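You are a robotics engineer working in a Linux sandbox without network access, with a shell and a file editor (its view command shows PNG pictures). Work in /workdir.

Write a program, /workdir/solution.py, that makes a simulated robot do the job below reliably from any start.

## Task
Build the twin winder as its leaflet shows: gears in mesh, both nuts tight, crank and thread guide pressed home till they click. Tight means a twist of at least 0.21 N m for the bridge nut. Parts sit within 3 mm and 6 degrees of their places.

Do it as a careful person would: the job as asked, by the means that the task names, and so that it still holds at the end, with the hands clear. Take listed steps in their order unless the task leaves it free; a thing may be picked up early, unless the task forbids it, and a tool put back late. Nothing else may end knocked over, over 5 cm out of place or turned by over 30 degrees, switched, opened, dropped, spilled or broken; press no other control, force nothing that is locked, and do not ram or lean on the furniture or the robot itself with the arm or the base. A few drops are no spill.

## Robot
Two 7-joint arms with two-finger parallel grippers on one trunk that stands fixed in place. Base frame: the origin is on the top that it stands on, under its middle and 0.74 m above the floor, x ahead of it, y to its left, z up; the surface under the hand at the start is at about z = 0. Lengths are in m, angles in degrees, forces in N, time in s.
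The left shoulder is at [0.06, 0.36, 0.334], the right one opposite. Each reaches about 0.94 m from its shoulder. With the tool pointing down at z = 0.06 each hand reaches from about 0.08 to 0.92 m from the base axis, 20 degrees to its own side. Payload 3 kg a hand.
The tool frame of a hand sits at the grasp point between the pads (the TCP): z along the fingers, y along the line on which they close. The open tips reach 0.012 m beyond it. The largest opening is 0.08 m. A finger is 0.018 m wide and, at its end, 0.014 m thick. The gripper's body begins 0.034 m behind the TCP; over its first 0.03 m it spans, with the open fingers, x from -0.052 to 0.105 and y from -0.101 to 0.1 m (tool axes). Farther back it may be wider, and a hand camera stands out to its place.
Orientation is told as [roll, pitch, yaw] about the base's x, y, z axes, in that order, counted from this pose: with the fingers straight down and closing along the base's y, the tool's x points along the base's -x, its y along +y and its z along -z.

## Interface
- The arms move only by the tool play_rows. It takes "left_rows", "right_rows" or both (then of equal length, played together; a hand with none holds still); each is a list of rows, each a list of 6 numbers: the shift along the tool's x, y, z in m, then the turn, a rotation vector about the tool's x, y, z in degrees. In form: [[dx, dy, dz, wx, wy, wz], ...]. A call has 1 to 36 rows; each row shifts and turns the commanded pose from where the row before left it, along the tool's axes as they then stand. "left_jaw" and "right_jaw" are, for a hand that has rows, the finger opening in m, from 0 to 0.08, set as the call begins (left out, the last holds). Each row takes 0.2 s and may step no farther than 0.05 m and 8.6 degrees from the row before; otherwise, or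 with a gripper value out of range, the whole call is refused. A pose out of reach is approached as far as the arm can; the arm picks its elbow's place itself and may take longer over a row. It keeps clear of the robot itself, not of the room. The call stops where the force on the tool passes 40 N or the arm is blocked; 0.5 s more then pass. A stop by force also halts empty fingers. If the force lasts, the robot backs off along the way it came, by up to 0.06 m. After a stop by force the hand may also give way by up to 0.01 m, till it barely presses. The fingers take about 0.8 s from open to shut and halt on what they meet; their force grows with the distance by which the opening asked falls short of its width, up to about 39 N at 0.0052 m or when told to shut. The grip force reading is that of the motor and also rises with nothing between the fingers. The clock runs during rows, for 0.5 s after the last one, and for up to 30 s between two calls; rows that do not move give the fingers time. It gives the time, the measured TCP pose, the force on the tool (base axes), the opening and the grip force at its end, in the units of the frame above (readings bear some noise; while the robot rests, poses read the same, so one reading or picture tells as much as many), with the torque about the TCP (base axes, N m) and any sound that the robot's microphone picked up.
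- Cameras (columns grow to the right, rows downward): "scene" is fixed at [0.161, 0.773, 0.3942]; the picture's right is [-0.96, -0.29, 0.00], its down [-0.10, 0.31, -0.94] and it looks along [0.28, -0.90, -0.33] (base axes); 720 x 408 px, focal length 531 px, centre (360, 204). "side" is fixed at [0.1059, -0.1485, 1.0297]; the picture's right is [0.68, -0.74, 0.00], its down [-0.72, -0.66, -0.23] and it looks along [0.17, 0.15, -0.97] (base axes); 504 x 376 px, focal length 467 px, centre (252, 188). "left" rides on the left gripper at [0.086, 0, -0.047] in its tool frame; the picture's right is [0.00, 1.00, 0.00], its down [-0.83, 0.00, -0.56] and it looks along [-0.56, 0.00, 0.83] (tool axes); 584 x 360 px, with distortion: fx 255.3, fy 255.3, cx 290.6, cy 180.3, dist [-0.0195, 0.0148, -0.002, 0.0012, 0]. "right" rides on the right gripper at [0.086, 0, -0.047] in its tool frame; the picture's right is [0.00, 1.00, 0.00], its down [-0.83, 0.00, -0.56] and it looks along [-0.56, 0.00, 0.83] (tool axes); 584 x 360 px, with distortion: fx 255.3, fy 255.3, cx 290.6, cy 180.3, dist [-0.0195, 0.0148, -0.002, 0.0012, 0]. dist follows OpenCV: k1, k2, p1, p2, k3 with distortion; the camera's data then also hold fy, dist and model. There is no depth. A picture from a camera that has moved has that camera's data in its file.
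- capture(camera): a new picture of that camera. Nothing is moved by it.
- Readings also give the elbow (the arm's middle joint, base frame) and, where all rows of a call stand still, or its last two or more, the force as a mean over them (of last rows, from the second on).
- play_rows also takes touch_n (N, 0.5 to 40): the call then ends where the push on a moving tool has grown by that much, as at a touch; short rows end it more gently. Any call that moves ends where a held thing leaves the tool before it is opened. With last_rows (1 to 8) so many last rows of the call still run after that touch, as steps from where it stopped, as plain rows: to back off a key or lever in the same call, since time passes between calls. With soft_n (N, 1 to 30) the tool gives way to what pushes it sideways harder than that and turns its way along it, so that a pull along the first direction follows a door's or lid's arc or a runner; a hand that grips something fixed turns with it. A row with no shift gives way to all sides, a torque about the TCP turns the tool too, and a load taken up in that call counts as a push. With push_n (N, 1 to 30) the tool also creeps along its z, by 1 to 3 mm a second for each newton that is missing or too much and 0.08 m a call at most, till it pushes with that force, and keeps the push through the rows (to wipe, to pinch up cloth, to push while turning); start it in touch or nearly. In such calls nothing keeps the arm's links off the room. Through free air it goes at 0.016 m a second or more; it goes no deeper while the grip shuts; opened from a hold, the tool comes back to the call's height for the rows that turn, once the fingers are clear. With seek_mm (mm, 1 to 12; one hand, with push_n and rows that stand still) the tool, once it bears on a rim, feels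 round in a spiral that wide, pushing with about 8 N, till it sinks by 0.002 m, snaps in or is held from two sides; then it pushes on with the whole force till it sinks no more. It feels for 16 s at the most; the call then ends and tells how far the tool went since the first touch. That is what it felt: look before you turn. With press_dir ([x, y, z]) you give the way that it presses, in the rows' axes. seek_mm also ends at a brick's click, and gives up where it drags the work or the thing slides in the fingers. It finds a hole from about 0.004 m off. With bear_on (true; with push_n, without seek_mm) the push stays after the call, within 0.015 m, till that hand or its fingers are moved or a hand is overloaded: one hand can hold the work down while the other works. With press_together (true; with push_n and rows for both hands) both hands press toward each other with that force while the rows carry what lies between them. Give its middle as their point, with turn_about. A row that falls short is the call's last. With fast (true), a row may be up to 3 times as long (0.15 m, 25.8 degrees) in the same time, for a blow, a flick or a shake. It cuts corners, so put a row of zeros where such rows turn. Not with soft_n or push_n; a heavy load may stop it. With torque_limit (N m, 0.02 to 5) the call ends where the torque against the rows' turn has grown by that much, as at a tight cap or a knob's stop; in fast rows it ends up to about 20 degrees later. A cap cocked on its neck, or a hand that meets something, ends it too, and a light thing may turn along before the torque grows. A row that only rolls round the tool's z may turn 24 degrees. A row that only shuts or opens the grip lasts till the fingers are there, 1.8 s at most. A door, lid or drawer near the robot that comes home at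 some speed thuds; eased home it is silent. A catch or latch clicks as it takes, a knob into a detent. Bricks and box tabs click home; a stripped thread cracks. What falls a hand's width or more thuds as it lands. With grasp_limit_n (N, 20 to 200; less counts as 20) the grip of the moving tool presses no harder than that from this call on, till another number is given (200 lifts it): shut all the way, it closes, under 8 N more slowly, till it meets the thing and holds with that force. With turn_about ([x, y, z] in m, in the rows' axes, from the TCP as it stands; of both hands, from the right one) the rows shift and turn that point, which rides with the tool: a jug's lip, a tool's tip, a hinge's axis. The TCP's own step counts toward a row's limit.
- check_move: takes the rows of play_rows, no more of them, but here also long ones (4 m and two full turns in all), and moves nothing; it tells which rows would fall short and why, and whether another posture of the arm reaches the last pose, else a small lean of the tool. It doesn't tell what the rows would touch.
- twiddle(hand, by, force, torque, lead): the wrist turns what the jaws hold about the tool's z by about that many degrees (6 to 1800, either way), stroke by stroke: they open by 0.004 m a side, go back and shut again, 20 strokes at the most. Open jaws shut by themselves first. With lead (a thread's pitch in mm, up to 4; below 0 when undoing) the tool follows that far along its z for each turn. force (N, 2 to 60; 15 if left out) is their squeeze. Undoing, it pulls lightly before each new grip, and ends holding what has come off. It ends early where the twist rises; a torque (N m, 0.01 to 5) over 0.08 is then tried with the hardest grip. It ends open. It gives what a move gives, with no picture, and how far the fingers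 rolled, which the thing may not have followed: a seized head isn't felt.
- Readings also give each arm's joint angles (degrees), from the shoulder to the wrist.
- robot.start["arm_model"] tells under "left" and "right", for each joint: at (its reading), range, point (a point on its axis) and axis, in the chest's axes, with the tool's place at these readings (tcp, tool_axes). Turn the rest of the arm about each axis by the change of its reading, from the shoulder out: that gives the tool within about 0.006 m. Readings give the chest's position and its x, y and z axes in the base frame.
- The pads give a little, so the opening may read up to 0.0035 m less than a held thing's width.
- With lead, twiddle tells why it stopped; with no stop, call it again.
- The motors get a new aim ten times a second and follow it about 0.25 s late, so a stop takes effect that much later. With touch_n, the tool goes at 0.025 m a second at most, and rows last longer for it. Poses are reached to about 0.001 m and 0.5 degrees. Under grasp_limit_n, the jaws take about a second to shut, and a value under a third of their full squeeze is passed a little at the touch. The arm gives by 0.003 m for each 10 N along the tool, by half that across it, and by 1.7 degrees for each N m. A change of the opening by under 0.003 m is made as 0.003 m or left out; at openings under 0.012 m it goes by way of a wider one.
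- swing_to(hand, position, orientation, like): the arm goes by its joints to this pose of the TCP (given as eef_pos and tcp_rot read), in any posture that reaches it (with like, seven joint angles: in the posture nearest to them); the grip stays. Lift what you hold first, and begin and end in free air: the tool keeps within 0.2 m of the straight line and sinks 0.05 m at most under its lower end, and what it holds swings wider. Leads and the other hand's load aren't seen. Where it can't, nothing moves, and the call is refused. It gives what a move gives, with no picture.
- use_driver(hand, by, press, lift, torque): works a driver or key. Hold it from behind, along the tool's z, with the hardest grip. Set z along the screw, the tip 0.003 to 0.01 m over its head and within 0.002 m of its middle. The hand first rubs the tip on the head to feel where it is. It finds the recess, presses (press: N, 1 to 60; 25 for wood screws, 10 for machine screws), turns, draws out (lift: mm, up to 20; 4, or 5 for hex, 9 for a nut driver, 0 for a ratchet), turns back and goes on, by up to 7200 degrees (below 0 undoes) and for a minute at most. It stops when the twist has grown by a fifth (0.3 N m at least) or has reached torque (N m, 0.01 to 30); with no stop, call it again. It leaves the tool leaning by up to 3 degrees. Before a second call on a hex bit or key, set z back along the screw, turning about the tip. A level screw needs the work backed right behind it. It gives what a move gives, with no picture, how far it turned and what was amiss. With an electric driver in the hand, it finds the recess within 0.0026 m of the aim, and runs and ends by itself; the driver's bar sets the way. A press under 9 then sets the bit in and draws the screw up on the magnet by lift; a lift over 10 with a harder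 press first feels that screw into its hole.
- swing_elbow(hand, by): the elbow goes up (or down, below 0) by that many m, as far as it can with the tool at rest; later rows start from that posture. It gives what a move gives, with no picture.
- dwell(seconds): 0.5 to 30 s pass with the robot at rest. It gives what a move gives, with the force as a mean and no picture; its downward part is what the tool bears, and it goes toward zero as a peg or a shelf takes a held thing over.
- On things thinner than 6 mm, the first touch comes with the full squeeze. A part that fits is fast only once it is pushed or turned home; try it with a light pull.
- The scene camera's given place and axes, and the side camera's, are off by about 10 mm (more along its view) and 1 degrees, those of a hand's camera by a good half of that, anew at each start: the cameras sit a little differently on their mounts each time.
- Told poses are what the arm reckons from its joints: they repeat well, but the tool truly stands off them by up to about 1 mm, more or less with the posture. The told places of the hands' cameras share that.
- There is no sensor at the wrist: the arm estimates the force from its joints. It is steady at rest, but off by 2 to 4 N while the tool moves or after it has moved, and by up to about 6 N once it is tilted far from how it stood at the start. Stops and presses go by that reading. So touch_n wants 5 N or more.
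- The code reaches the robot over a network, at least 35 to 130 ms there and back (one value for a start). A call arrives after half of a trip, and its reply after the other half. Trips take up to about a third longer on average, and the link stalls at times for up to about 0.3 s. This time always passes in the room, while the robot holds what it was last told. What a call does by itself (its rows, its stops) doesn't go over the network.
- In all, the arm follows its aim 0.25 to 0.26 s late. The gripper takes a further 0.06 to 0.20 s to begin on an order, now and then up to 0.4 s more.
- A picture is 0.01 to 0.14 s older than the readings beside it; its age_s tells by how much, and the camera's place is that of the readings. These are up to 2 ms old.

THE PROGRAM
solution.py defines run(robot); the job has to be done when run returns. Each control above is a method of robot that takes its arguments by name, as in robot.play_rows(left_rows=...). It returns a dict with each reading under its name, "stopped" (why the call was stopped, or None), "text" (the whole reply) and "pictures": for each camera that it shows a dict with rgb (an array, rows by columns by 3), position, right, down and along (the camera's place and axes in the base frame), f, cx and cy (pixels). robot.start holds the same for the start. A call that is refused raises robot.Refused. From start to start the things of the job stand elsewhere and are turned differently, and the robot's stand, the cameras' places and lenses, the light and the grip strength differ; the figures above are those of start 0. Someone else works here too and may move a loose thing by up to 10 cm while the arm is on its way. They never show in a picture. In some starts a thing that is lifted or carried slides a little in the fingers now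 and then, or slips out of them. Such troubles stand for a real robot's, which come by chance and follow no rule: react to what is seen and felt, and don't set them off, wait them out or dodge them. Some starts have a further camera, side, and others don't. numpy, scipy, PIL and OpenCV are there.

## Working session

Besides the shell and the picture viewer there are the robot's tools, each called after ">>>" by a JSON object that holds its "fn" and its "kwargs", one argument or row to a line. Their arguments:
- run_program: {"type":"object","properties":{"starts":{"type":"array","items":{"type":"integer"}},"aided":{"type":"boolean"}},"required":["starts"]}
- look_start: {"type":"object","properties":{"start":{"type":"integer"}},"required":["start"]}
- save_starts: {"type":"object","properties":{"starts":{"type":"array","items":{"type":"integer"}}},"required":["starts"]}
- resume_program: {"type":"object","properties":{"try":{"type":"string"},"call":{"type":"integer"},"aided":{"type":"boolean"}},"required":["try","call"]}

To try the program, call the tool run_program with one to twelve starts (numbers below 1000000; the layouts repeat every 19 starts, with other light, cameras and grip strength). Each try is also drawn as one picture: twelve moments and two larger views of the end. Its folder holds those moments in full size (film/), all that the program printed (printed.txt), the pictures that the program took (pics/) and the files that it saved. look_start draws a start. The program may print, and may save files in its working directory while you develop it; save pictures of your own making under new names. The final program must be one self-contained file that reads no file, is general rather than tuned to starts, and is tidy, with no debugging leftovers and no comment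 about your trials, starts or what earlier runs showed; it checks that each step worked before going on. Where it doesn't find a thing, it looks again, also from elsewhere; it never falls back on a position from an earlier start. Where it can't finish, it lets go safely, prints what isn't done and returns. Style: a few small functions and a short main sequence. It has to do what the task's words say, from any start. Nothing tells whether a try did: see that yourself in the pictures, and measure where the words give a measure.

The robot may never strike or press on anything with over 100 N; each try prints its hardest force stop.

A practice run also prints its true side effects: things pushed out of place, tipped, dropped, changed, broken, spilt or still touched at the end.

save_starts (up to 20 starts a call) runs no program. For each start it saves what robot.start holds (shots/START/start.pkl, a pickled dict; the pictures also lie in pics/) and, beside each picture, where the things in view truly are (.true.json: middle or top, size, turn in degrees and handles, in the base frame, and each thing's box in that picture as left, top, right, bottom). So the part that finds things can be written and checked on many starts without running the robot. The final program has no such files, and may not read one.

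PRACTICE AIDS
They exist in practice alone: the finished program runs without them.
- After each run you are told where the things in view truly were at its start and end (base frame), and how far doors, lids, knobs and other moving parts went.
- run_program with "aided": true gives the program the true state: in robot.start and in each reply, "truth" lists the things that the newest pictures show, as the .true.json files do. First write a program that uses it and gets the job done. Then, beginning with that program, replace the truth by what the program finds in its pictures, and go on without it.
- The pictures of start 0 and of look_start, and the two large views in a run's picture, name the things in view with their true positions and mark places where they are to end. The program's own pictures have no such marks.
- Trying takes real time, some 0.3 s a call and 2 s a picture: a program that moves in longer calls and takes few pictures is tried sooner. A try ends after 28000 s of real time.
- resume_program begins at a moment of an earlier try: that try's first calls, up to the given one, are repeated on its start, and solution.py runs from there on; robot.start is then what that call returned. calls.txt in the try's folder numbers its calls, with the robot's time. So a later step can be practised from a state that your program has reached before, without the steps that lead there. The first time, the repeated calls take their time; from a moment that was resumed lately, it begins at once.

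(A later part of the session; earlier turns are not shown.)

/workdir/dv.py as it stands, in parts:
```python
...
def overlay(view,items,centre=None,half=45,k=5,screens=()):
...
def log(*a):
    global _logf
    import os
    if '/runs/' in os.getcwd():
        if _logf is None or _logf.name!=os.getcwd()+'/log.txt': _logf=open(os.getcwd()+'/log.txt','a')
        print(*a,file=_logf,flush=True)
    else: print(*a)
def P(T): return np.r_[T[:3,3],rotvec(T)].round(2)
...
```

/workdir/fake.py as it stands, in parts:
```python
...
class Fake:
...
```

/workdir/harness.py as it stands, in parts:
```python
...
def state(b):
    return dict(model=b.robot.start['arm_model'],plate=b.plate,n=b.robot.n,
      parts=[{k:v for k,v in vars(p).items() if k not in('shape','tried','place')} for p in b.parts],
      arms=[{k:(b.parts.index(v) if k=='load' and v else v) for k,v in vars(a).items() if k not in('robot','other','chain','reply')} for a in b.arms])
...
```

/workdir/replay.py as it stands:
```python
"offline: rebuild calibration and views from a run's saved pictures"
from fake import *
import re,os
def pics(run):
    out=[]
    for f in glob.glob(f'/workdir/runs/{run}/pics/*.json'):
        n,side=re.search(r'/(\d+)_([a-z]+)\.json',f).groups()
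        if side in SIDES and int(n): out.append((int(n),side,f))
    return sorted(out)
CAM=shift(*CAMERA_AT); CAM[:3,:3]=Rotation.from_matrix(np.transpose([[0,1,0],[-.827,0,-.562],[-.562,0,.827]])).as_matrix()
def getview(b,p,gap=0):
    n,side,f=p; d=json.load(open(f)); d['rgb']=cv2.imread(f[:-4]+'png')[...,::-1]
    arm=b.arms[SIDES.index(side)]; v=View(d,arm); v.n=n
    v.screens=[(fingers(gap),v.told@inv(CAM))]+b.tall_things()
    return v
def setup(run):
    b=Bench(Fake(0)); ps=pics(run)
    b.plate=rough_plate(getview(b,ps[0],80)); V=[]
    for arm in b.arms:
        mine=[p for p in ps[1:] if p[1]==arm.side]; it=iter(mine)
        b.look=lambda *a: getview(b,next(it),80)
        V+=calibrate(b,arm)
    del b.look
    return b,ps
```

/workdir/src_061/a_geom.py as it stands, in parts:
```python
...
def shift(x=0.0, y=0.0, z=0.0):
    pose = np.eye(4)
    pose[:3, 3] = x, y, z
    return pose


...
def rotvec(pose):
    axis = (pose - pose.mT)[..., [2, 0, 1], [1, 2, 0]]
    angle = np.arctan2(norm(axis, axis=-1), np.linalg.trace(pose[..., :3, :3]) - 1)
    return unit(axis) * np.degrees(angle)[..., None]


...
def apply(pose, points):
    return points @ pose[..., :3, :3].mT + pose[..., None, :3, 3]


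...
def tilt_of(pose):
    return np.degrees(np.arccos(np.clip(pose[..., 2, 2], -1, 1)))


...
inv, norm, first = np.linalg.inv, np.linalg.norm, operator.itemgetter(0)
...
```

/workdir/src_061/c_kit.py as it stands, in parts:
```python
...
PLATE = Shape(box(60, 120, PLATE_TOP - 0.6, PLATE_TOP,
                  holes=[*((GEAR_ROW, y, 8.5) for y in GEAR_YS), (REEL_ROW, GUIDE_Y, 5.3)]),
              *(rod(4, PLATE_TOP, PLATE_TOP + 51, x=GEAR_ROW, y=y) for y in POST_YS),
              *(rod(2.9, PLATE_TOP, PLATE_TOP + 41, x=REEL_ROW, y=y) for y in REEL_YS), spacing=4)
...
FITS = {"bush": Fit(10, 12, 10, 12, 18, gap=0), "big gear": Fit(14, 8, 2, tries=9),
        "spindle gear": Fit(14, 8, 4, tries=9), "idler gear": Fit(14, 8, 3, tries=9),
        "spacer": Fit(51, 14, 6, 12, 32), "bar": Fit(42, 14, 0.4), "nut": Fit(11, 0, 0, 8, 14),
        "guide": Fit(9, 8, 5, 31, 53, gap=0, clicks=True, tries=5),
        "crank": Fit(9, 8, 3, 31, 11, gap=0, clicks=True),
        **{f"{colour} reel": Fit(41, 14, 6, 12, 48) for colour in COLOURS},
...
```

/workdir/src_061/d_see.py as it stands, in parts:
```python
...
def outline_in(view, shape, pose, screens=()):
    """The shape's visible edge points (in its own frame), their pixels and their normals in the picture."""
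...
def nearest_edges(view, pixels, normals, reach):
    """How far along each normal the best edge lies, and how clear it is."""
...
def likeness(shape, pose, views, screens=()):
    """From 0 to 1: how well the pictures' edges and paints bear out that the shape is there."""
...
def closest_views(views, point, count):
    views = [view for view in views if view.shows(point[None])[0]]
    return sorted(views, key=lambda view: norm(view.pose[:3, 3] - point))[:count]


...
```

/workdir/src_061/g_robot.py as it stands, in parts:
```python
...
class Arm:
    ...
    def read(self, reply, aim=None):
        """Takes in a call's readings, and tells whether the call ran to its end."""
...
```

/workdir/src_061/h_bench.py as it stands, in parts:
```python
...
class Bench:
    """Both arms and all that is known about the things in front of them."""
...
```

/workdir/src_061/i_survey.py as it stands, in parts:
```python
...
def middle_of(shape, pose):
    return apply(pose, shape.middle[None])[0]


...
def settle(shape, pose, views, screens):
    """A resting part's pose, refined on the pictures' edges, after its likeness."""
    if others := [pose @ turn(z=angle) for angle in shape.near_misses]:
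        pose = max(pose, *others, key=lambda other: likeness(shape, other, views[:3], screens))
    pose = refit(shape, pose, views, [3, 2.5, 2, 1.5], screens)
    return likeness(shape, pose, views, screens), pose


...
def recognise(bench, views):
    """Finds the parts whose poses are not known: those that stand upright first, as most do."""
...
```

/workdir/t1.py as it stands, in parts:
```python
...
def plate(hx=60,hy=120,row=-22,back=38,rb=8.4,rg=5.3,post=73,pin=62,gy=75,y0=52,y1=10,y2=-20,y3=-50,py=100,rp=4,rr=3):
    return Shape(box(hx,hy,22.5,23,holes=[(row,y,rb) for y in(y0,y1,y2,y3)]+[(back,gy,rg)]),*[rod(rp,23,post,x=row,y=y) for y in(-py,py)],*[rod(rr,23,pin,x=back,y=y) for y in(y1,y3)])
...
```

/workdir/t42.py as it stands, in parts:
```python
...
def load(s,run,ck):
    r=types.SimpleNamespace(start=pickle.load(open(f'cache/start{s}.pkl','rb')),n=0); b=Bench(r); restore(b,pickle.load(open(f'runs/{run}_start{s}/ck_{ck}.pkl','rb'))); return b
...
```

View /tmp/sheetA.png

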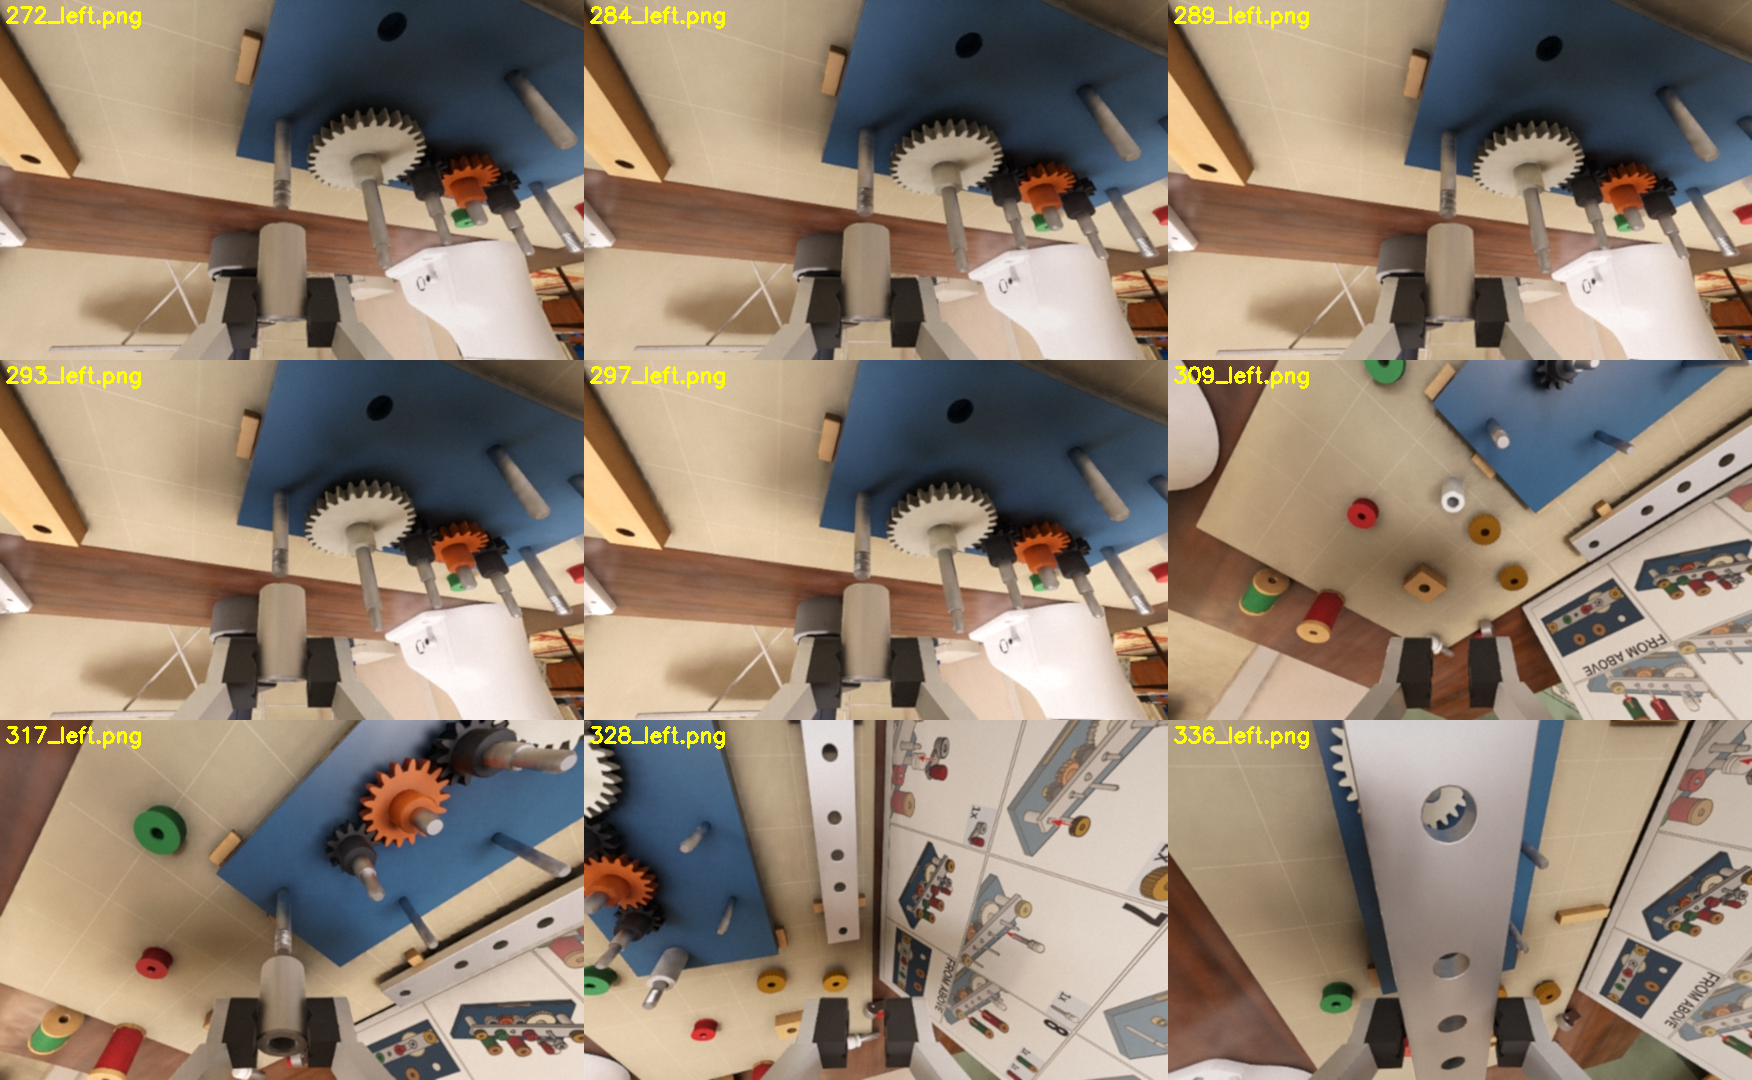

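View /tmp/sheet.png

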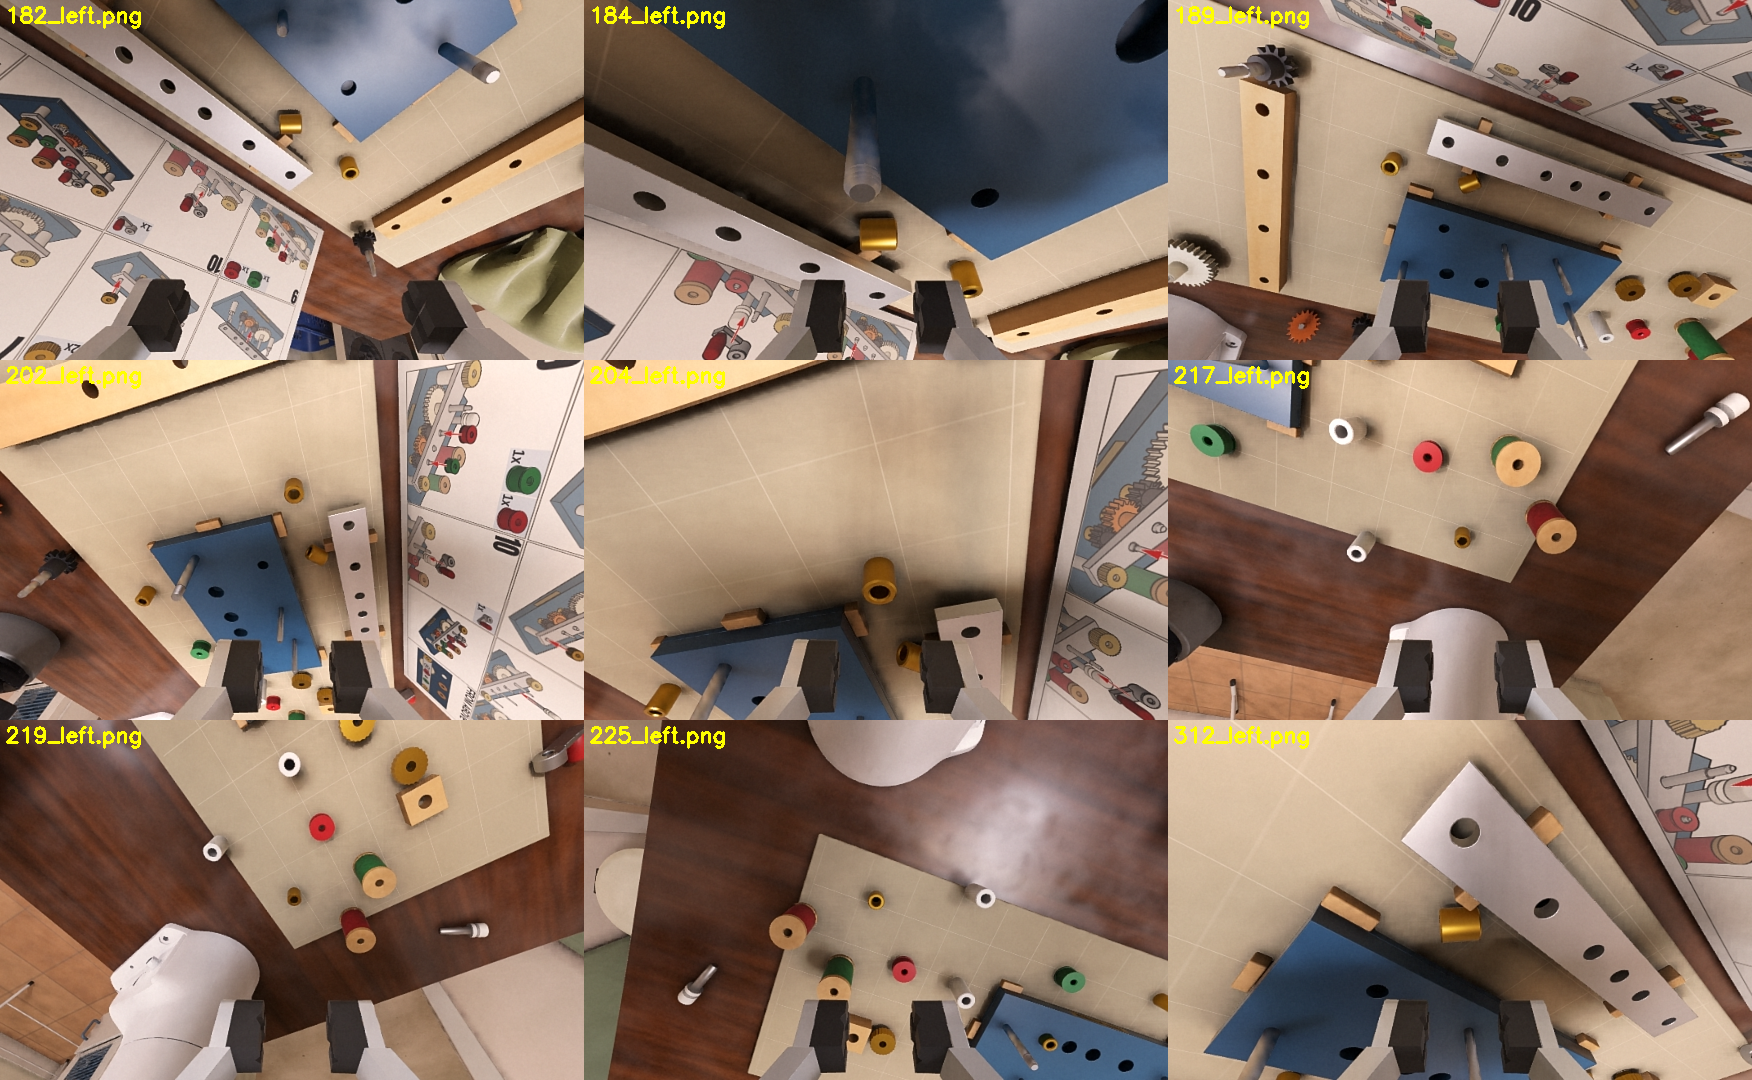

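```bash
cd /workdir && cat > t71.py <<'E'
from replay import *
b,ps=setup('062_start149'); print(P(b.plate)); pickle.dump((b.plate,[(a.mount_error,a.told_error,a.palette) for a in b.arms]),open('cache/c149.pkl','wb'))
arm=b.arms[0]; part=b.parts[8]; print(P(arm.mount_error))
T=[]
for p in ps:
    if p[0] in (272,276,280,284,289,293,297):
        v=getview(b,p,16); tool=v.told@inv(CAM)
        ih=inv(tool)@shift(z=63)@b.plate@part.place
        print(p[0],'tool',tool[:3,3],'slant',180-tilt_of(tool),'foot in hand',ih[:3,3],'axis',ih[:3,2],'top',apply(ih,np.array([[0,0,32.]]))[0], round(likeness(part.shape,tool@ih,[v]),2))
        T.append(overlay(v,[(part.shape,tool@ih),(PLATE,b.plate)],middle_of(part.shape,tool@ih),80,3))
T.append(T[0]*0)
cv2.imwrite('/tmp/o.png',np.vstack([np.hstack(T[:4]),np.hstack(T[4:])])[...,::-1])
E
python3 t71.py; sed -n 1,75p src/d_see.py
```

```text
[289.69 -70.5    0.     0.     0.    -0.05]
[ 3.66 -2.76  2.69 -0.2   1.22  0.15]
272 tool [269.08  32.19 120.99] slant 22.267166060028387 foot in hand [10.6   2.23 31.3 ] axis [-0.38 -0.   -0.93] top [-1.53  2.14  1.69] 0.24
276 tool [271.02  32.31 122.21] slant 22.3342406628077 foot in hand [ 9.34  1.74 33.14] axis [-0.38 -0.   -0.92] top [-2.82  1.62  3.54] 0.16
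280 tool [274.26  32.56 122.25] slant 22.073210969795753 foot in hand [ 6.28  1.27 34.4 ] axis [-0.38 -0.01 -0.93] top [-5.74  0.92  4.74] 0.18
284 tool [275.71  33.74 121.2 ] slant 22.042141249288505 foot in hand [ 4.26  1.79 34.08] axis [-0.38 -0.01 -0.93] top [-7.74  1.57  4.42] 0.15
289 tool [276.78  33.81 121.1 ] slant 21.739331704829766 foot in hand [ 3.08  1.28 34.4 ] axis [-0.37  0.   -0.93] top [-8.77  1.29  4.68] 0.19
293 tool [276.87  33.88 121.94] slant 21.409315614365568 foot in hand [ 3.1   1.34 35.24] axis [-0.37  0.   -0.93] top [-8.58  1.4   5.45] 0.18
297 tool [278.46  33.34 121.15] slant 21.539769905163553 foot in hand [ 1.63  0.23 35.  ] axis [-0.37  0.01 -0.93] top [-10.11   0.43   5.23] 0.16

# ---------------------------------------------------------------- seeing


class View:
    """An undistorted picture with the camera's pose. `screens` are the shapes that may hide things in it."""

    def __init__(self, picture, arm):
        self.lens = np.array([[picture["f"], 0, picture["cx"]],
                              [0, picture.get("fy", picture["f"]), picture["cy"]], [0, 0, 1]])
        self.size = picture["rgb"].shape[1::-1]
        maps = cv2.initUndistortRectifyMap(self.lens, np.array(picture.get("dist", np.zeros(5)), float), None,
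                                           self.lens, self.size, cv2.CV_32FC1)
        self.rgb = cv2.remap(np.ascontiguousarray(picture["rgb"]), *maps, cv2.INTER_CUBIC,
                             borderMode=cv2.BORDER_REPLICATE)
        self.log = np.log(cv2.GaussianBlur(self.rgb.astype(np.float32), (0, 0), 0.6) + 40)
        self.told = shift(*np.multiply(picture["position"], 1000))
        axes = np.transpose([picture["right"], picture["down"], picture["along"]])
        self.told[:3, :3] = Rotation.from_matrix(axes).as_matrix()
        self.screens = []
        self.correct(arm)

    def correct(self, arm):
        self.pose, self.palette = arm.told_error @ self.told @ arm.mount_error, arm.palette

    def pixels(self, in_camera):
        return (in_camera @ self.lens.T)[..., :2] / np.maximum(in_camera[..., 2:], 1e-3)

    def project(self, points):
        return self.pixels(apply(inv(self.pose), points))

    def on_level(self, pixels, level):
        rays = np.c_[pixels, np.ones(len(pixels))] @ inv(self.lens).T @ self.pose[:3, :3].T
        return self.pose[:3, 3] + rays * (level - self.pose[2, 3]) / np.minimum(rays[:, 2:], -0.01)

    def paints(self):
        return self.palette[tuple(cv2.split(cv2.GaussianBlur(self.rgb, (0, 0), 0.6) // 4))]

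    def blurred(self, image=None):
        """This view with its picture, or another in its place, blurred enough to smooth a gear's teeth."""
        view = copy.copy(self)
        view.log = cv2.GaussianBlur(self.log if image is None else image, (0, 0), 1.6)
        return view

    def shows(self, points, screens=()):
        pixels = self.project(points)
        shown = ((pixels > 4) & (pixels < np.subtract(self.size, 5))).all(-1)
        for shape, pose in [*self.screens, *screens]:
            local = apply(inv(pose), np.r_[points[shown], [self.pose[:3, 3]]])
            shown[shown] = ~shape.hides(local[:-1], local[-1])
        return shown


def sample(image, pixels):
    """Image values at an array of places that has two leading axes."""
    return cv2.remap(image, pixels.astype(np.float32), None, cv2.INTER_LINEAR, borderMode=cv2.BORDER_REPLICATE)


def palette_for(mat_colour):
    """A table of the likeliest paint for every colour, for a camera that shows the mat in this log colour."""
    colours = np.log(np.indices((64, 64, 64)).transpose(1, 2, 3, 0) * 4 + 41.5) - mat_colour
    colours = colours @ [[1 / 3, 1, 0.5], [1 / 3, -1, 0.5], [1 / 3, 0, -1]]
    return np.argmax([(8 + (((colours - paint[:3]) / paint[3:]) ** 2).sum(-1)) ** -6 / np.prod(paint[3:])
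                      for paint in PAINTS.values()], 0).astype(np.uint8)


def outline_in(view, shape, pose, screens=()):
    """The shape's visible edge points (in its own frame), their pixels and their normals in the picture."""
    relative = inv(view.pose) @ pose
    points, tangents = shape.contour(inv(relative)[:3, 3])
    shown = view.shows(apply(pose, points), screens)
    points, tangents = points[shown], tangents[shown]
    pixels = view.pixels(apply(relative, points))
    along = unit(view.pixels(apply(relative, points + 0.1 * tangents)) - pixels)
```

View /tmp/o.png

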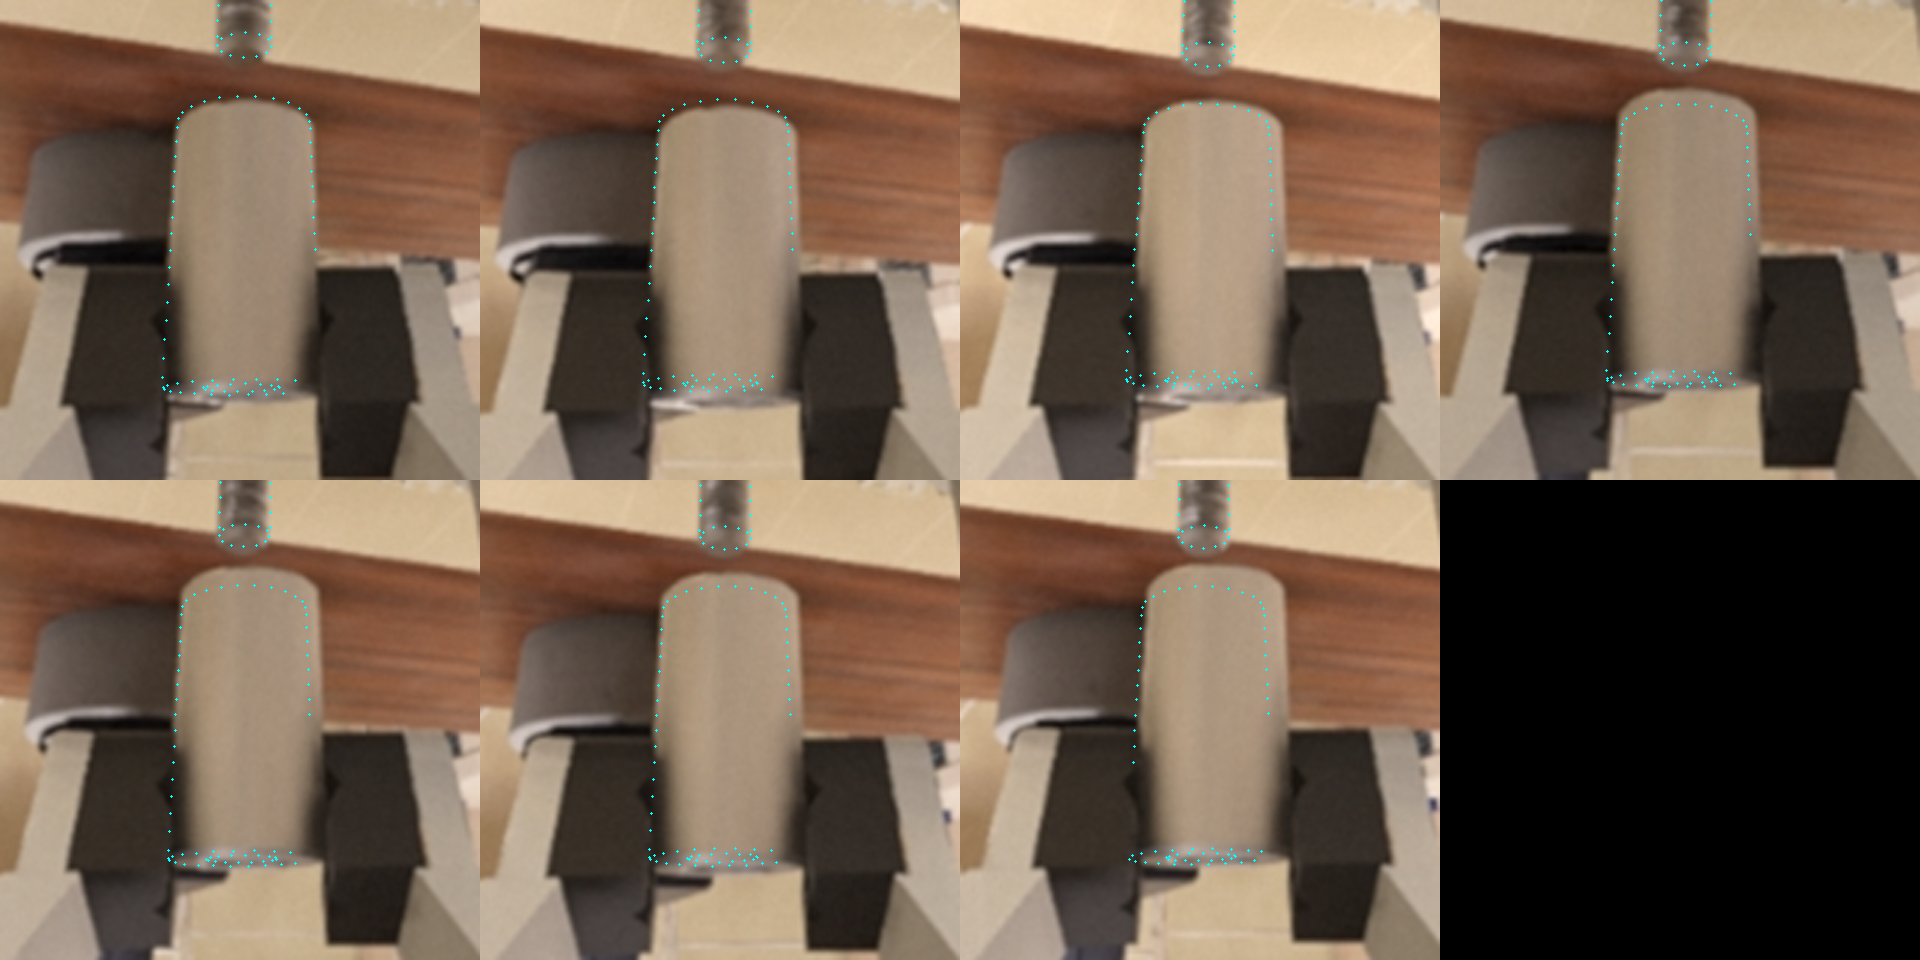

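```bash
cd /workdir && ls -d runs/*/log.txt | sed 's/_start.*//' | uniq -c | tail -15; ls runs/05*/sl_* | wc -l; f=$(ls runs/053*/log.txt | head -1); grep -n -A32 "^plan spacer" $f | cut -c1-170 | head -45; cat > t72.py <<'E'
import glob,re,numpy as np,collections
np.set_printoptions(precision=1,suppress=True,linewidth=200)
from dv import FITS
cnt=collections.defaultdict(list); H=collections.defaultdict(list)
for f in sorted(glob.glob('runs/04[3-9]*/log.txt')+glob.glob('runs/05*/log.txt')):
    for blk in re.split(r'\n(?=plan )',open(f).read())[1:]:
        kind=re.match(r'plan ([a-z ]+) \[',blk).group(1)
        tries=re.findall(r'  hand \[(.*?)\] ([\d.]+)\n  plate.*?\n  want.*?\n(?:.*\n){2}  height (-?[\d.]+)',blk)
        if not tries: continue
        cnt[kind].append(len(tries)); H[kind]+=[float(t[2])-FITS[kind].entry for t in tries[:-1]]
        if len(tries)>4: print(f[5:-8],kind,len(tries),'dx',np.array([float(t[0].split()[0]) for t in tries]),'dz0',tries[0][0].split()[2],'h',np.array([float(t[2])-FITS[kind].entry for t in tries]))
for k,v in cnt.items(): print(k,np.bincount(v)[1:], np.percentile(H[k] or [0],[10,30,50,70,90]))
E
python3 t72.py
```

```text
      1 runs/029
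      1 runs/030
      1 runs/031
      1 runs/032
     12 runs/034
      1 runs/035
      1 runs/036
     11 runs/044
      1 runs/046
      1 runs/047
     12 runs/048
     12 runs/049
     12 runs/050
      2 runs/052
     12 runs/053
667
459:plan spacer [215. -66.   9.] 0 seat 0 1.7 left slant 0 0 at [-0.  0. 30.] 32 [ 69   0   0 145   0  34   8]
460-    #313 t626.1 w1108 swing r  [ 515.  -414.4  204.7] F [0.4, -1.9, 0.0] gap 14.7 
461-    posture differs [ -9.  -1.   2. 139.   0.  48. -88.] [18.3, -1.4, -25.2, 139.6, -0.5, 47.8, -87.4]
462-    #314 t629.3 w1111 swing r  [ 209.2 -771.   231.6] F [1.3, -1.5, 0.5] gap 14.7 
463-    #315 t632.5 w1113 swing l  [121.9 799.  212.7] F [-1.0, -1.5, 1.8] gap 21.6 
464-    #316 t635.4 w1115 swing l  [507.1 406.7 193.7] F [0.1, -1.2, 1.0] gap 21.6 
465-    #317 t638.5 w1117 swing l  [214.5 -66.4 175.4] F [0.2, -0.1, -0.2] gap 21.6 
466-    posture differs [ 70.  -1.   0. 146.  -0.  35.   8.] [48.5, -0.7, 21.6, 145.9, 0.1, 34.8, 8.4]
467-    #318 capture left
468-    #319 t641.0 w1119 play_ l {'left_jaw': 0.032} [214.9 -66.   75.9] F [0.1, -0.8, 0.5] gap 31.8 
469-    #320 capture left
470-  locate 0.81 [-0.07  0.35  0.06] [ 0.   -0.   -0.01]
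471-    #321 t643.4 w1122 play_ l {'touch_n': 9} [215.  -65.9  38.1] F [0.9, -0.9, 0.4] gap 31.8 
472-    #322 t644.9 w1127 play_ l {'left_jaw': 0.0} [215.  -65.9  38.1] F [0.8, -1.0, 0.6] gap 16.8 
473-    #323 t646.9 w1131 play_ l  [214.9 -65.3 175.4] F [0.0, -0.3, 0.2] gap 16.8 
474-    #324 t648.4 w1133 swing l  [317.5  80.5 175.1] F [0.4, -0.9, 0.7] gap 16.8 
475-    #325 t650.4 w1136 play_ l  [317.3  80.  117.3] F [0.5, -0.9, 2.7] gap 16.8 
476-    #326 capture left
477-  free [ 0.43 -0.13 -0.08 -0.08  0.08 -0.  ]
478-  hand [ 0.31 -0.12 -0.   -0.03  0.15  0.  ] 0.36
479-  plate [ 0.09  0.16 -0.06]
480-  want [317.72  79.58  54.3 ]
481-    #327 t651.8 w1139 play_ l  [317.6  79.5 110.7] F [0.5, -1.8, 3.0] gap 16.8 
482-    #328 t657.4 w1155 play_ l {'touch_n': 6} [317.2  79.6  55.2] F [0.2, -0.3, 1.0] gap 16.8 STOP 25: touch
483-  height 0.9
484-    #329 t661.2 w1175 play_ l {'push_n': 7} [317.9  79.5  55.1] F [-2.4, 0.8, 7.4] gap 16.8 
485-  height 0.8
486-    #330 t663.1 w1178 play_ l {'left_jaw': 0.025} [317.7  79.6  55.2] F [0.1, -1.1, 0.1] gap 24.9 
487-    #331 t665.1 w1179 play_ l  [317.1  79.9 172.3] F [1.1, 1.0, 0.0] gap 24.9 
488-    #332 t666.3 w1180 swing l  [317.4  79.8 174.9] F [1.2, -0.9, -0.2] gap 24.9 
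489-    #333 t668.7 w1182 play_ l {'left_jaw': 0.013} [317.   79.8  83.1] F [-0.8, -1.1, 2.2] gap 12.9 
490-    #334 t672.3 w1188 play_ l {'touch_n': 12} [317.5  79.5  69.2] F [-1.6, -2.1, 1.9] gap 12.9 STOP 16: touch
491-  pressed 0.2 
--
494:plan spacer [ 276. -199.    9.] 0 seat 0 0.7 left slant 0 0 at [-0.  0. 30.] 32 [ 68  20   0 116   0  43  13]
495-    #336 t677.5 w1192 swing r  [-291.  -620.6  231. ] F [1.0, -0.5, 1.4] gap 14.7 
496-    #337 t679.5 w1193 swing l  [ 276.2 -198.9  174.7] F [1.1, 0.4, 1.6] gap 12.9 
497-    #338 capture left
498-    #339 t682.0 w1196 play_ l {'left_jaw': 0.032} [ 276.4 -199.2   77.3] F [-1.0, -2.9, 0.9] gap 31.8 
499-    #340 capture left
500-  locate 0.79 [-0.49  0.44  0.01] [-0.   -0.   -0.01]
501-    #341 t684.6 w1198 play_ l {'touch_n': 9} [ 276.2 -198.4   38.9] F [-0.8, -1.1, 0.3] gap 31.8 
502-    #342 t686.2 w1200 play_ l {'left_jaw': 0.0} [ 276.2 -198.3   38.7] F [-0.7, -1.2, 0.3] gap 17.1 
503-    #343 t688.1 w1202 play_ l  [ 276.2 -198.3  174.9] F [-0.6, 0.7, -1.4] gap 17.1 
504-    #344 t689.5 w1204 swing l  [ 313.2 -132.   176. ] F [1.4, -1.7, -0.4] gap 0.0 heard: thud | stopped (left hand): the held thing left the tool
044_start62 spindle gear 15 dx [ 0.22  0.31 -0.03  0.03 -0.11 -0.03 -0.36 -0.63  0.16  0.49  0.54  0.32 -0.88  0.56  0.54] dz0 -0. h [-6.1 -7.  -7.5 -7.5 -7.1 -6.7  0.1 -6.8 -4.5 -0.7 -8.   0.2 -8.9 -0.2 -8.2]
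044_start62 nut 5 dx [-0.11 -0.   -2.4  -0.19  0.86] dz0 0. h [ 0.7  1.4  2.1  0.2 -4.5]
044_start65 nut 6 dx [ 1.67  0.47 -3.78 -0.09 -0.1  -0.21] dz0 0.01 h [ 1.1  2.6 -0.2  0.1 -0.2 -5.2]
044_start67 idler gear 10 dx [-1.04 -0.27 -0.56  0.72 -0.22 -0.82 -0.02 -1.03  0.23 -0.03] dz0 -0. h [-7.1 -7.5 -1.3 -1.2 -1.5 -1.7  3.8 -2.8 -4.8 -5.4]
044_start67 bar 15 dx [ 0.37  0.14 -0.32  0.57  0.4  -0.64  0.22  0.79 -0.08  0.57 -0.79  0.09 -0.18  0.29 -0.48] dz0 -0.02 h [-32.9 -30.8 -30.9 -32.9 -21.4 -15.1 -32.2 -20.8 -17.3 -21.  -20.7 -15.2 -14.5 -14.9 -27.5]
048_start73 bush 6 dx [-1.38 -0.05 -0.12 -0.04 -0.42  0.45] dz0 -0. h [-0.2 -0.8 -0.2 -0.5 -0.5 -8.8]
048_start75 bush 6 dx [-1.11  0.01  0.07  0.32 -0.12  0.2 ] dz0 -0. h [-0.2 -0.8 -0.1 -0.5 -0.3 -3. ]
048_start76 green bobbin 5 dx [-0.36  1.6  -0.91 -0.64  4.72] dz0 -0. h [ 1.9 -1.7 -1.  -0.3 -4.4]
049_start85 red reel 7 dx [ 0.54  0.03  1.68  0.48 -0.4  -0.09 -0.01] dz0 -1.86 h [ 1.   2.3 -0.8 -0.3 -0.2 -0.4 -6.5]
049_start88 green reel 7 dx [ 2.03  1.64  0.28 -0.42  0.34 -0.39  0.27] dz0 -1.99 h [  2.6  -0.2  -0.6  -0.1  -0.3  -0.2 -33.9]
050_start96 bush 6 dx [-0.79 -0.29 -0.13 -0.38 -0.11 -0.09] dz0 -0. h [ -0.5  -1.1  -0.2  -0.4  -0.9 -10.6]
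050_start96 bush 6 dx [-1.13 -0.13 -0.35 -0.19  0.81 -0.66] dz0 -0. h [-0.4 -0.6 -0.8 -1.2 -1.  -1.9]
053_start108 idler gear 5 dx [-1.51  0.17 -0.37  0.19 -0.28] dz0 -0. h [-6.4 -2.1 -0.8 -0.9 -6.7]
053_start117 bar 5 dx [1.   0.16 0.4  0.41 0.41] dz0 0.02 h [-29.9 -30.9 -31.1 -32.4 -42.3]
bush [204  23  10   3   0   4] [-1.2 -0.9 -0.5 -0.3 -0.1]
spindle gear [120   2   0   0   0   0   0   0   0   0   0   0   0   0   1] [-7.75 -7.05 -6.4  -0.85 -0.05]
idler gear [58  1  0  0  1  0  0  0  0  1] [-6.89 -3.   -1.6  -1.29 -0.83]
big gear [60  1  1] [-3.92 -1.56  0.8   0.88  0.96]
spacer [115   6   2] [-0.3  -0.16  0.    0.12  0.93]
bar [52  4  3  0  1  0  0  0  0  0  0  0  0  0  1] [-32.99 -30.9  -29.6  -17.64 -15.17]
nut [108   6   2   1   1   1] [-0.2  -0.1   0.15  0.67  2.03]
guide [55  3  2] [-0.02  0.1   0.3   1.62  2.18]
red reel [52  0  6  0  0  0  1] [-0.83 -0.4   0.05  0.99  2.3 ]
green reel [49  2  6  1  0  0  1] [-1.3  -0.84 -0.2   0.24  1.44]
red bobbin [58  1] [-0.3 -0.3 -0.3 -0.3 -0.3]
green bobbin [53  3  0  1  1] [-1.07 -0.16  0.4   0.93  1.63]
crank [55  6] [1.05 1.25 1.35 1.65 2.  ]
```

```bash
cd /workdir && cat > t73.py <<'E'
from replay import *
import dv
dv.keep=dv.shot=lambda *a:None
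b=Bench(Fake(0)); ps=pics('062_start149'); b.plate,cal=pickle.load(open('cache/c149.pkl','rb'))
for a,c in zip(b.arms,cal): a.mount_error,a.told_error,a.palette=c
arm=b.arms[0]; part=b.parts[8]; arm.load=part
V=[getview(b,p,17) for p in ps if p[0] in (272,276,280,284,289,293,297)]
ih0=inv(V[0].told@inv(CAM))@shift(z=63)@b.plate@part.place
def seq(f):
    arm.in_hand=ih0.copy()
    for i,v in enumerate(V):
        arm.tool=v.told@inv(CAM); f(arm,v,i>0); print(i,'foot',arm.in_hand[:3,3],'world off',arm.tool[:3,:3]@(arm.in_hand-ih0)[:3,3],'tilt',rotvec(arm.in_hand@inv(ih0)))
if __name__=='__main__':
    print(ih0[:3,3]); seq(sight_load)
    v=V[0]; tool=v.told@inv(CAM)
    pts,px,n=outline_in(v,part.shape,tool@ih0,()); m,c=nearest_edges(v,px,n,3)
    for name,sel in (('foot',pts[:,2]<.1),('top',(pts[:,2]>31.9)&(n[:,1]>0)),('top-',(pts[:,2]>31.9)&(n[:,1]<0)),('flankL',(abs(pts[:,2]-16)<15.9)&(px[:,0]<283)),('flankR',(abs(pts[:,2]-16)<15.9)&(px[:,0]>283))): print(name,m[sel].round(1),c[sel].round(1),n[sel].mean(0))
E
python3 t73.py; sed -n 76,92p src/d_see.py; cat runs/062_start149/pics/272_left.json
```

```text
[10.6   2.23 31.3 ]
  free [ 0.58  0.16 -1.44 -0.    0.61 -0.05]
  hand [-1.8  -0.26 -0.    0.05  0.01 -0.74] 0.25
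0 foot [ 8.83  1.8  31.3 ] world off [-1.68 -0.1   0.67] tilt [ 0.05  0.01 -0.74]
  free [ 2.13  0.51 -1.37  0.02  0.76 -0.19]
  hand [-0.29 -0.01 -0.    0.02 -0.03 -0.32] 0.25
1 foot [ 8.54  1.73 31.3 ] world off [-1.96 -0.14  0.79] tilt [ 0.07 -0.02 -1.06]
  free [ 2.3   0.43 -1.29 -0.01  0.69 -0.08]
  hand [-0.06 -0.04 -0.    0.01  0.16 -0.16] 0.25
2 foot [ 8.58  1.67 31.28] world off [-1.94 -0.05  0.79] tilt [ 0.08  0.15 -1.22]
  free [ 2.07  0.42 -1.12 -0.    0.4  -0.09]
  hand [-0.06  0.03 -0.    0.02  0.05 -0.25] 0.25
3 foot [ 8.55  1.65 31.27] world off [-1.97 -0.04  0.8 ] tilt [ 0.1   0.19 -1.48]
  free [ 1.89  0.34 -0.95 -0.06  0.55  0.14]
  hand [ 0.07 -0.01 -0.    0.    0.07 -0.06] 0.26
4 foot [ 8.66  1.62 31.26] world off [-1.88  0.03  0.76] tilt [ 0.1   0.27 -1.54]
  free [ 1.67  0.37 -0.89 -0.05  0.55  0.1 ]
  hand [-0.01  0.05 -0.    0.01  0.1  -0.22] 0.26
5 foot [ 8.72  1.62 31.25] world off [-1.83  0.05  0.74] tilt [ 0.12  0.37 -1.76]
  free [ 1.7   0.33 -0.94 -0.04  0.45  0.07]
  hand [-0.12  0.   -0.    0.01  0.1  -0.16] 0.25
6 foot [ 8.66  1.6  31.23] world off [-1.88  0.07  0.78] tilt [ 0.13  0.47 -1.92]
foot [-1.  -1.  -1.4 -1.1 -1.  -1.2 -0.5  0.6 -0.5 -1.  -1.1 -1.1] [1. 1. 1. 1. 1. 1. 1. 1. 1. 1. 1. 1.] [ 0.03 -0.77]
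top [ 1.1  0.7  0.6 -3.   0.5  2.7 -0.4 -0.   0.6 -2.6 -2.4  0.  -0.2  0.3  0.6  0.8 -2.2] [0.5 0.3 0.8 0.  1.  1.  0.5 0.2 0.5 0.5 0.5 0.5 0.4 0.7 0.9 0.9 0.8] [0.1  0.96]
top- [ 1.5 -0.5 -0.1  0.3  0.6  0.7 -1.9  1.4 -2.8  1.2  1.8  1.5  1.3  1.2  0.9 -2.8  0.9] [0.9 1.  0.9 0.9 0.9 0.8 0.9 0.6 0.9 0.5 0.3 0.9 0.9 0.8 0.5 0.7 0.6] [ 0.01 -0.96]
flankL [-0.8 -0.8 -0.5 -0.5 -0.8 -0.5 -0.6 -0.8 -0.8 -0.6  0.  -3.2 -3.2 -1.2  0.5  0.9] [1.  1.  1.  1.  1.  1.  1.  1.  1.  1.  1.  0.  0.  0.9 0.9 0.9] [1.   0.06]
flankR [ 1.4  1.4  1.1  1.   1.1  1.3  0.8  1.  -0. ] [1.  1.  1.  1.  1.  1.  0.9 0.9 0.5] [ 1.   -0.04]
    return points, pixels, along[:, ::-1] * [1, -1]


def nearest_edges(view, pixels, normals, reach):
    """How far along each normal the best edge lies, and how clear it is."""
    steps = np.arange(-reach - 1, reach + 1.1, 0.5)
    profile = sample(view.log, pixels[:, None] + steps[:, None] * normals[:, None])
    slope = norm(profile[:, 2:] - profile[:, :-2], axis=-1)
    before, peak, after = slope[:, :-2], slope[:, 1:-1], slope[:, 2:]
    clear = (peak >= before) * (peak > after) * peak ** 2 / (peak ** 2 + 0.05 ** 2)
    best = np.arange(len(pixels)), (clear * np.exp(-(steps[2:-2] / reach) ** 2)).argmax(1)
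    between = 0.25 * (after - before)[best] / np.maximum((2 * peak - before - after)[best], 1e-6)
    return steps[2:-2][best[1]] + np.clip(between, -0.25, 0.25), clear[best]


def fit(shape, views, model, spread, reaches, screens=(), start=0.0):
    """Finds the numbers for which model(numbers, view), the shape's pose, lies on the pictures' edges.
{"position": [0.3617, 0.0623, 0.1319], "right": [0.3095, -0.9509, -0.0028], "down": [-0.5246, -0.1732, 0.8335], "along": [-0.7931, -0.2565, -0.5524], "f": 255.3, "cx": 290.6, "cy": 180.3, "fy": 255.3, "dist": [-0.0195, 0.0148, -0.002, 0.0012, 0], "model": "radial", "age_s": 0.033}
```

```bash
cd /workdir && cat > mkstate.py <<'E'
"offline: the survey of a finished try, as a dev cache"
from replay import *
import harness,dv
dv.log=lambda *a:None
run,last=sys.argv[1],int(sys.argv[2]); n=int(run.split('start')[1])
b,ps=setup(run); V=[getview(b,p,80) for p in ps[1:] if p[0]<=last]
bar=b.parts[10]; sl=b.plate@shift(125,0,19); bar.pose=settle(bar.shape,sl,closest_views(V,sl[:3,3],6),[])[1]
recognise(b,V); b.robot.n=0
for p in b.parts: print(p.kind,None if p.pose is None else P(p.pose))
pickle.dump(harness.state(b),open(f'cache/state{n}.pkl','wb'))
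E
ls runs/062_start147/pics | grep png | head -64 | tr '\n' ' '; awk '{printf "%s:%s ", $1,substr($4,1,2)}' runs/062_start147/calls.txt | cut -c500-; (python3 mkstate.py 062_start149 91 > /tmp/a.txt 2>&1 & python3 mkstate.py 062_start147 90 > /tmp/b.txt 2>&1; wait); cat /tmp/a.txt /tmp/b.txt; sed -n '/^def look_round/,$p' src/i_survey.py
```

```text
000_left.png 000_right.png 000_scene.png 000_side.png 004_left.png 006_left.png 009_left.png 011_left.png 014_left.png 016_left.png 018_left.png 021_left.png 023_left.png 026_left.png 028_left.png 030_left.png 033_left.png 035_left.png 038_left.png 041_left.png 043_left.png 045_left.png 051_right.png 053_right.png 056_right.png 058_right.png 060_right.png 063_right.png 065_right.png 067_right.png 070_right.png 072_right.png 074_right.png 077_right.png 079_right.png 081_right.png 084_right.png 086_right.png 088_right.png 091_right.png 093_right.png 100_right.png 115_right.png 117_right.png 124_right.png 126_right.png 128_right.png 131_right.png 133_right.png 135_right.png 138_right.png 140_right.png 144_right.png 146_right.png 149_right.png 151_right.png 153_right.png 156_right.png 158_right.png 161_right.png 165_right.png 167_right.png 169_right.png 172_right.png l 86:pl 87:pl 88:pl 89:pl 90:sw 91:pl 92:pl 93:pl 94:sw 95:ca 96:pl 97:ca 98:pl 99:pl 100:pl 101:pl 102:sw 103:ca 104:sw 105:ca 106:sw 107:ca 108:sw 109:ca 110:sw 111:ca 112:sw 113:ca 114:sw 115:ca 116:pl 117:ca 118:pl 119:pl 120:sw 121:ca 122:sw 123:ca 124:sw 125:ca 126:sw 127:ca 128:sw 129:ca 130:sw 131:ca 132:sw 133:ca 134:pl 135:ca 136:pl 137:pl 138:sw 139:ca 140:sw 141:ca 142:sw 143:ca 144:sw 145:ca 146:sw 147:ca 148:sw 149:ca 150:sw 151:sw 152:sw 153:sw 154:ca 155:pl 156:ca 157:pl 158:pl 159:sw 160:ca 161:sw 162:ca 163:sw 164:ca 165:sw 166:ca 167:sw 168:ca 169:sw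 170:ca 171:sw 172:ca 173:pl 174:ca 175:pl 176:pl 177:pl 178:sw 179:sw 180:pl 181:pl 182:pl 183:pl 184:sw 185:sw 186:ca 187:sw 188:ca 189:sw 190:sw 191:ca 192:sw 193:sw 194:ca 195:sw 196:ca 197:sw 198:ca 199:sw 200:ca 201:sw 202:ca 203:sw 204:ca 205:sw 206:ca 207:sw 208:ca 209:sw 210:ca 211:sw 212:ca 213:sw 214:ca 215:sw 216:ca 217:sw 218:ca 219:sw 220:ca 221:sw 222:ca 223:sw 224:ca 225:sw 226:ca 227:sw 228:ca 229:sw 230:ca 231:sw 232:ca 233:sw 234:ca 235:sw 236:ca 237:sw 238:ca 239:sw 240:ca 241:sw 242:ca 243:sw 244:ca 245:sw 246:ca 247:sw 248:ca 249:sw 250:ca 251:sw 252:ca 253:sw 254:ca 255:sw 256:ca 257:sw 258:ca 259:sw 260:ca 261:sw 262:ca 263:sw 264:ca 265:sw 266:ca 267:sw 268:ca 269:sw 270:ca 271:sw 272:ca 273:pl 274:ca 275:pl 276:pl 277:sw 278:sw 
bush [369.82  93.9    8.94  -0.     0.     0.01]
bush [204.33  61.77   9.03  -0.01   0.     0.01]
bush [327.75  95.79   9.01  -0.     0.     0.01]
bush [438.01 103.64   8.88  -0.    -0.     0.  ]
spindle gear [197.52 -66.36   8.85  -0.     0.01  -5.89]
idler gear [106.68  22.74   0.04   0.     0.01   8.68]
spindle gear [422.46 181.44   9.02  -0.    -0.     3.5 ]
big gear [143.39 232.81   8.75   0.01   0.02   2.19]
spacer [ 141.43 -246.53    9.02   -0.      0.     -0.01]
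spacer [ 285.62 -227.47    9.05   -0.     -0.     -0.  ]
bar [414.85 -70.62  18.73  -0.02   0.01  -0.02]
nut [ 333.67 -234.81    9.02    0.      0.      0.  ]
nut [ 401.92 -254.05    9.13    0.      0.      0.  ]
guide [ 459.87 -407.11   12.92 -110.44   17.    134.83]
red reel [ 281.8  -428.18    9.38   -0.     -0.      0.01]
green reel [ 222.   -486.51   16.84  -81.32   43.47   45.26]
red bobbin [ 244.54 -300.84    9.08    0.     -0.      0.  ]
green bobbin [ 191.44 -194.64    9.     -0.      0.      0.  ]
crank [ 447.58 -323.91   19.84   94.89   -6.71  -36.17]
bush [390.1  145.68   8.98  -0.     0.     0.  ]
bush [424.82 -11.5    8.78   0.     0.    -0.  ]
bush [426.31 120.84   8.77  -0.    -0.    -0.  ]
bush [234.37  39.95   8.84  -0.     0.     0.  ]
spindle gear [477.59 215.08   8.72   0.     0.    -9.96]
idler gear [ 165.22  178.29   29.35  -12.9  -121.3     3.59]
spindle gear [177.97 104.97  -0.49   0.     0.    -7.37]
big gear [236.71 304.81   9.71   0.03   0.02   7.19]
spacer [ 193.61 -213.25    9.4     0.      0.     -0.02]
spacer [ 296.17 -184.67    9.17   -0.     -0.      0.  ]
bar [465.85 -19.98  19.02   0.     0.     0.06]
nut [ 388.53 -240.15    8.99    0.     -0.     -0.  ]
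nut [ 360.3  -184.97    8.93    0.     -0.      0.01]
guide [ 370.26 -449.87    5.23   16.62   81.9   -18.96]
red reel [ 278.73 -370.93    9.18   -0.      0.      0.01]
green reel [ 320.54 -315.02    8.96   -0.      0.     -0.  ]
red bobbin [ 295.39 -249.97    9.19    0.     -0.      0.  ]
green bobbin [245.51 -73.74   8.93  -0.     0.     0.  ]
crank [ 496.37 -291.98   18.07   91.11   23.08   -8.14]
def look_round(bench, point):
    """Views of the point from all sides, by the arm that is at work or else by the other."""
    views = []
    for arm in sorted(bench.arms, key=Arm.parked):
        if len(views) < 4:
            bench.park(arm.other, shift(*point))
            for bearing in range(-160, 180, 60):
                with contextlib.suppress(Setback):
                    views.append(bench.look(arm, point, 250, bearing * arm.outward, 28))
    return views
```

>>> {"fn": "save_starts", "kwargs": {
  "starts": [147,149]
}}

```text
shots/147: start.pkl, pics/000_scene.true.json, pics/000_right.true.json, pics/000_left.true.json, pics/000_side.true.json
shots/149: start.pkl, pics/000_scene.true.json, pics/000_right.true.json, pics/000_left.true.json, pics/000_side.true.json
```

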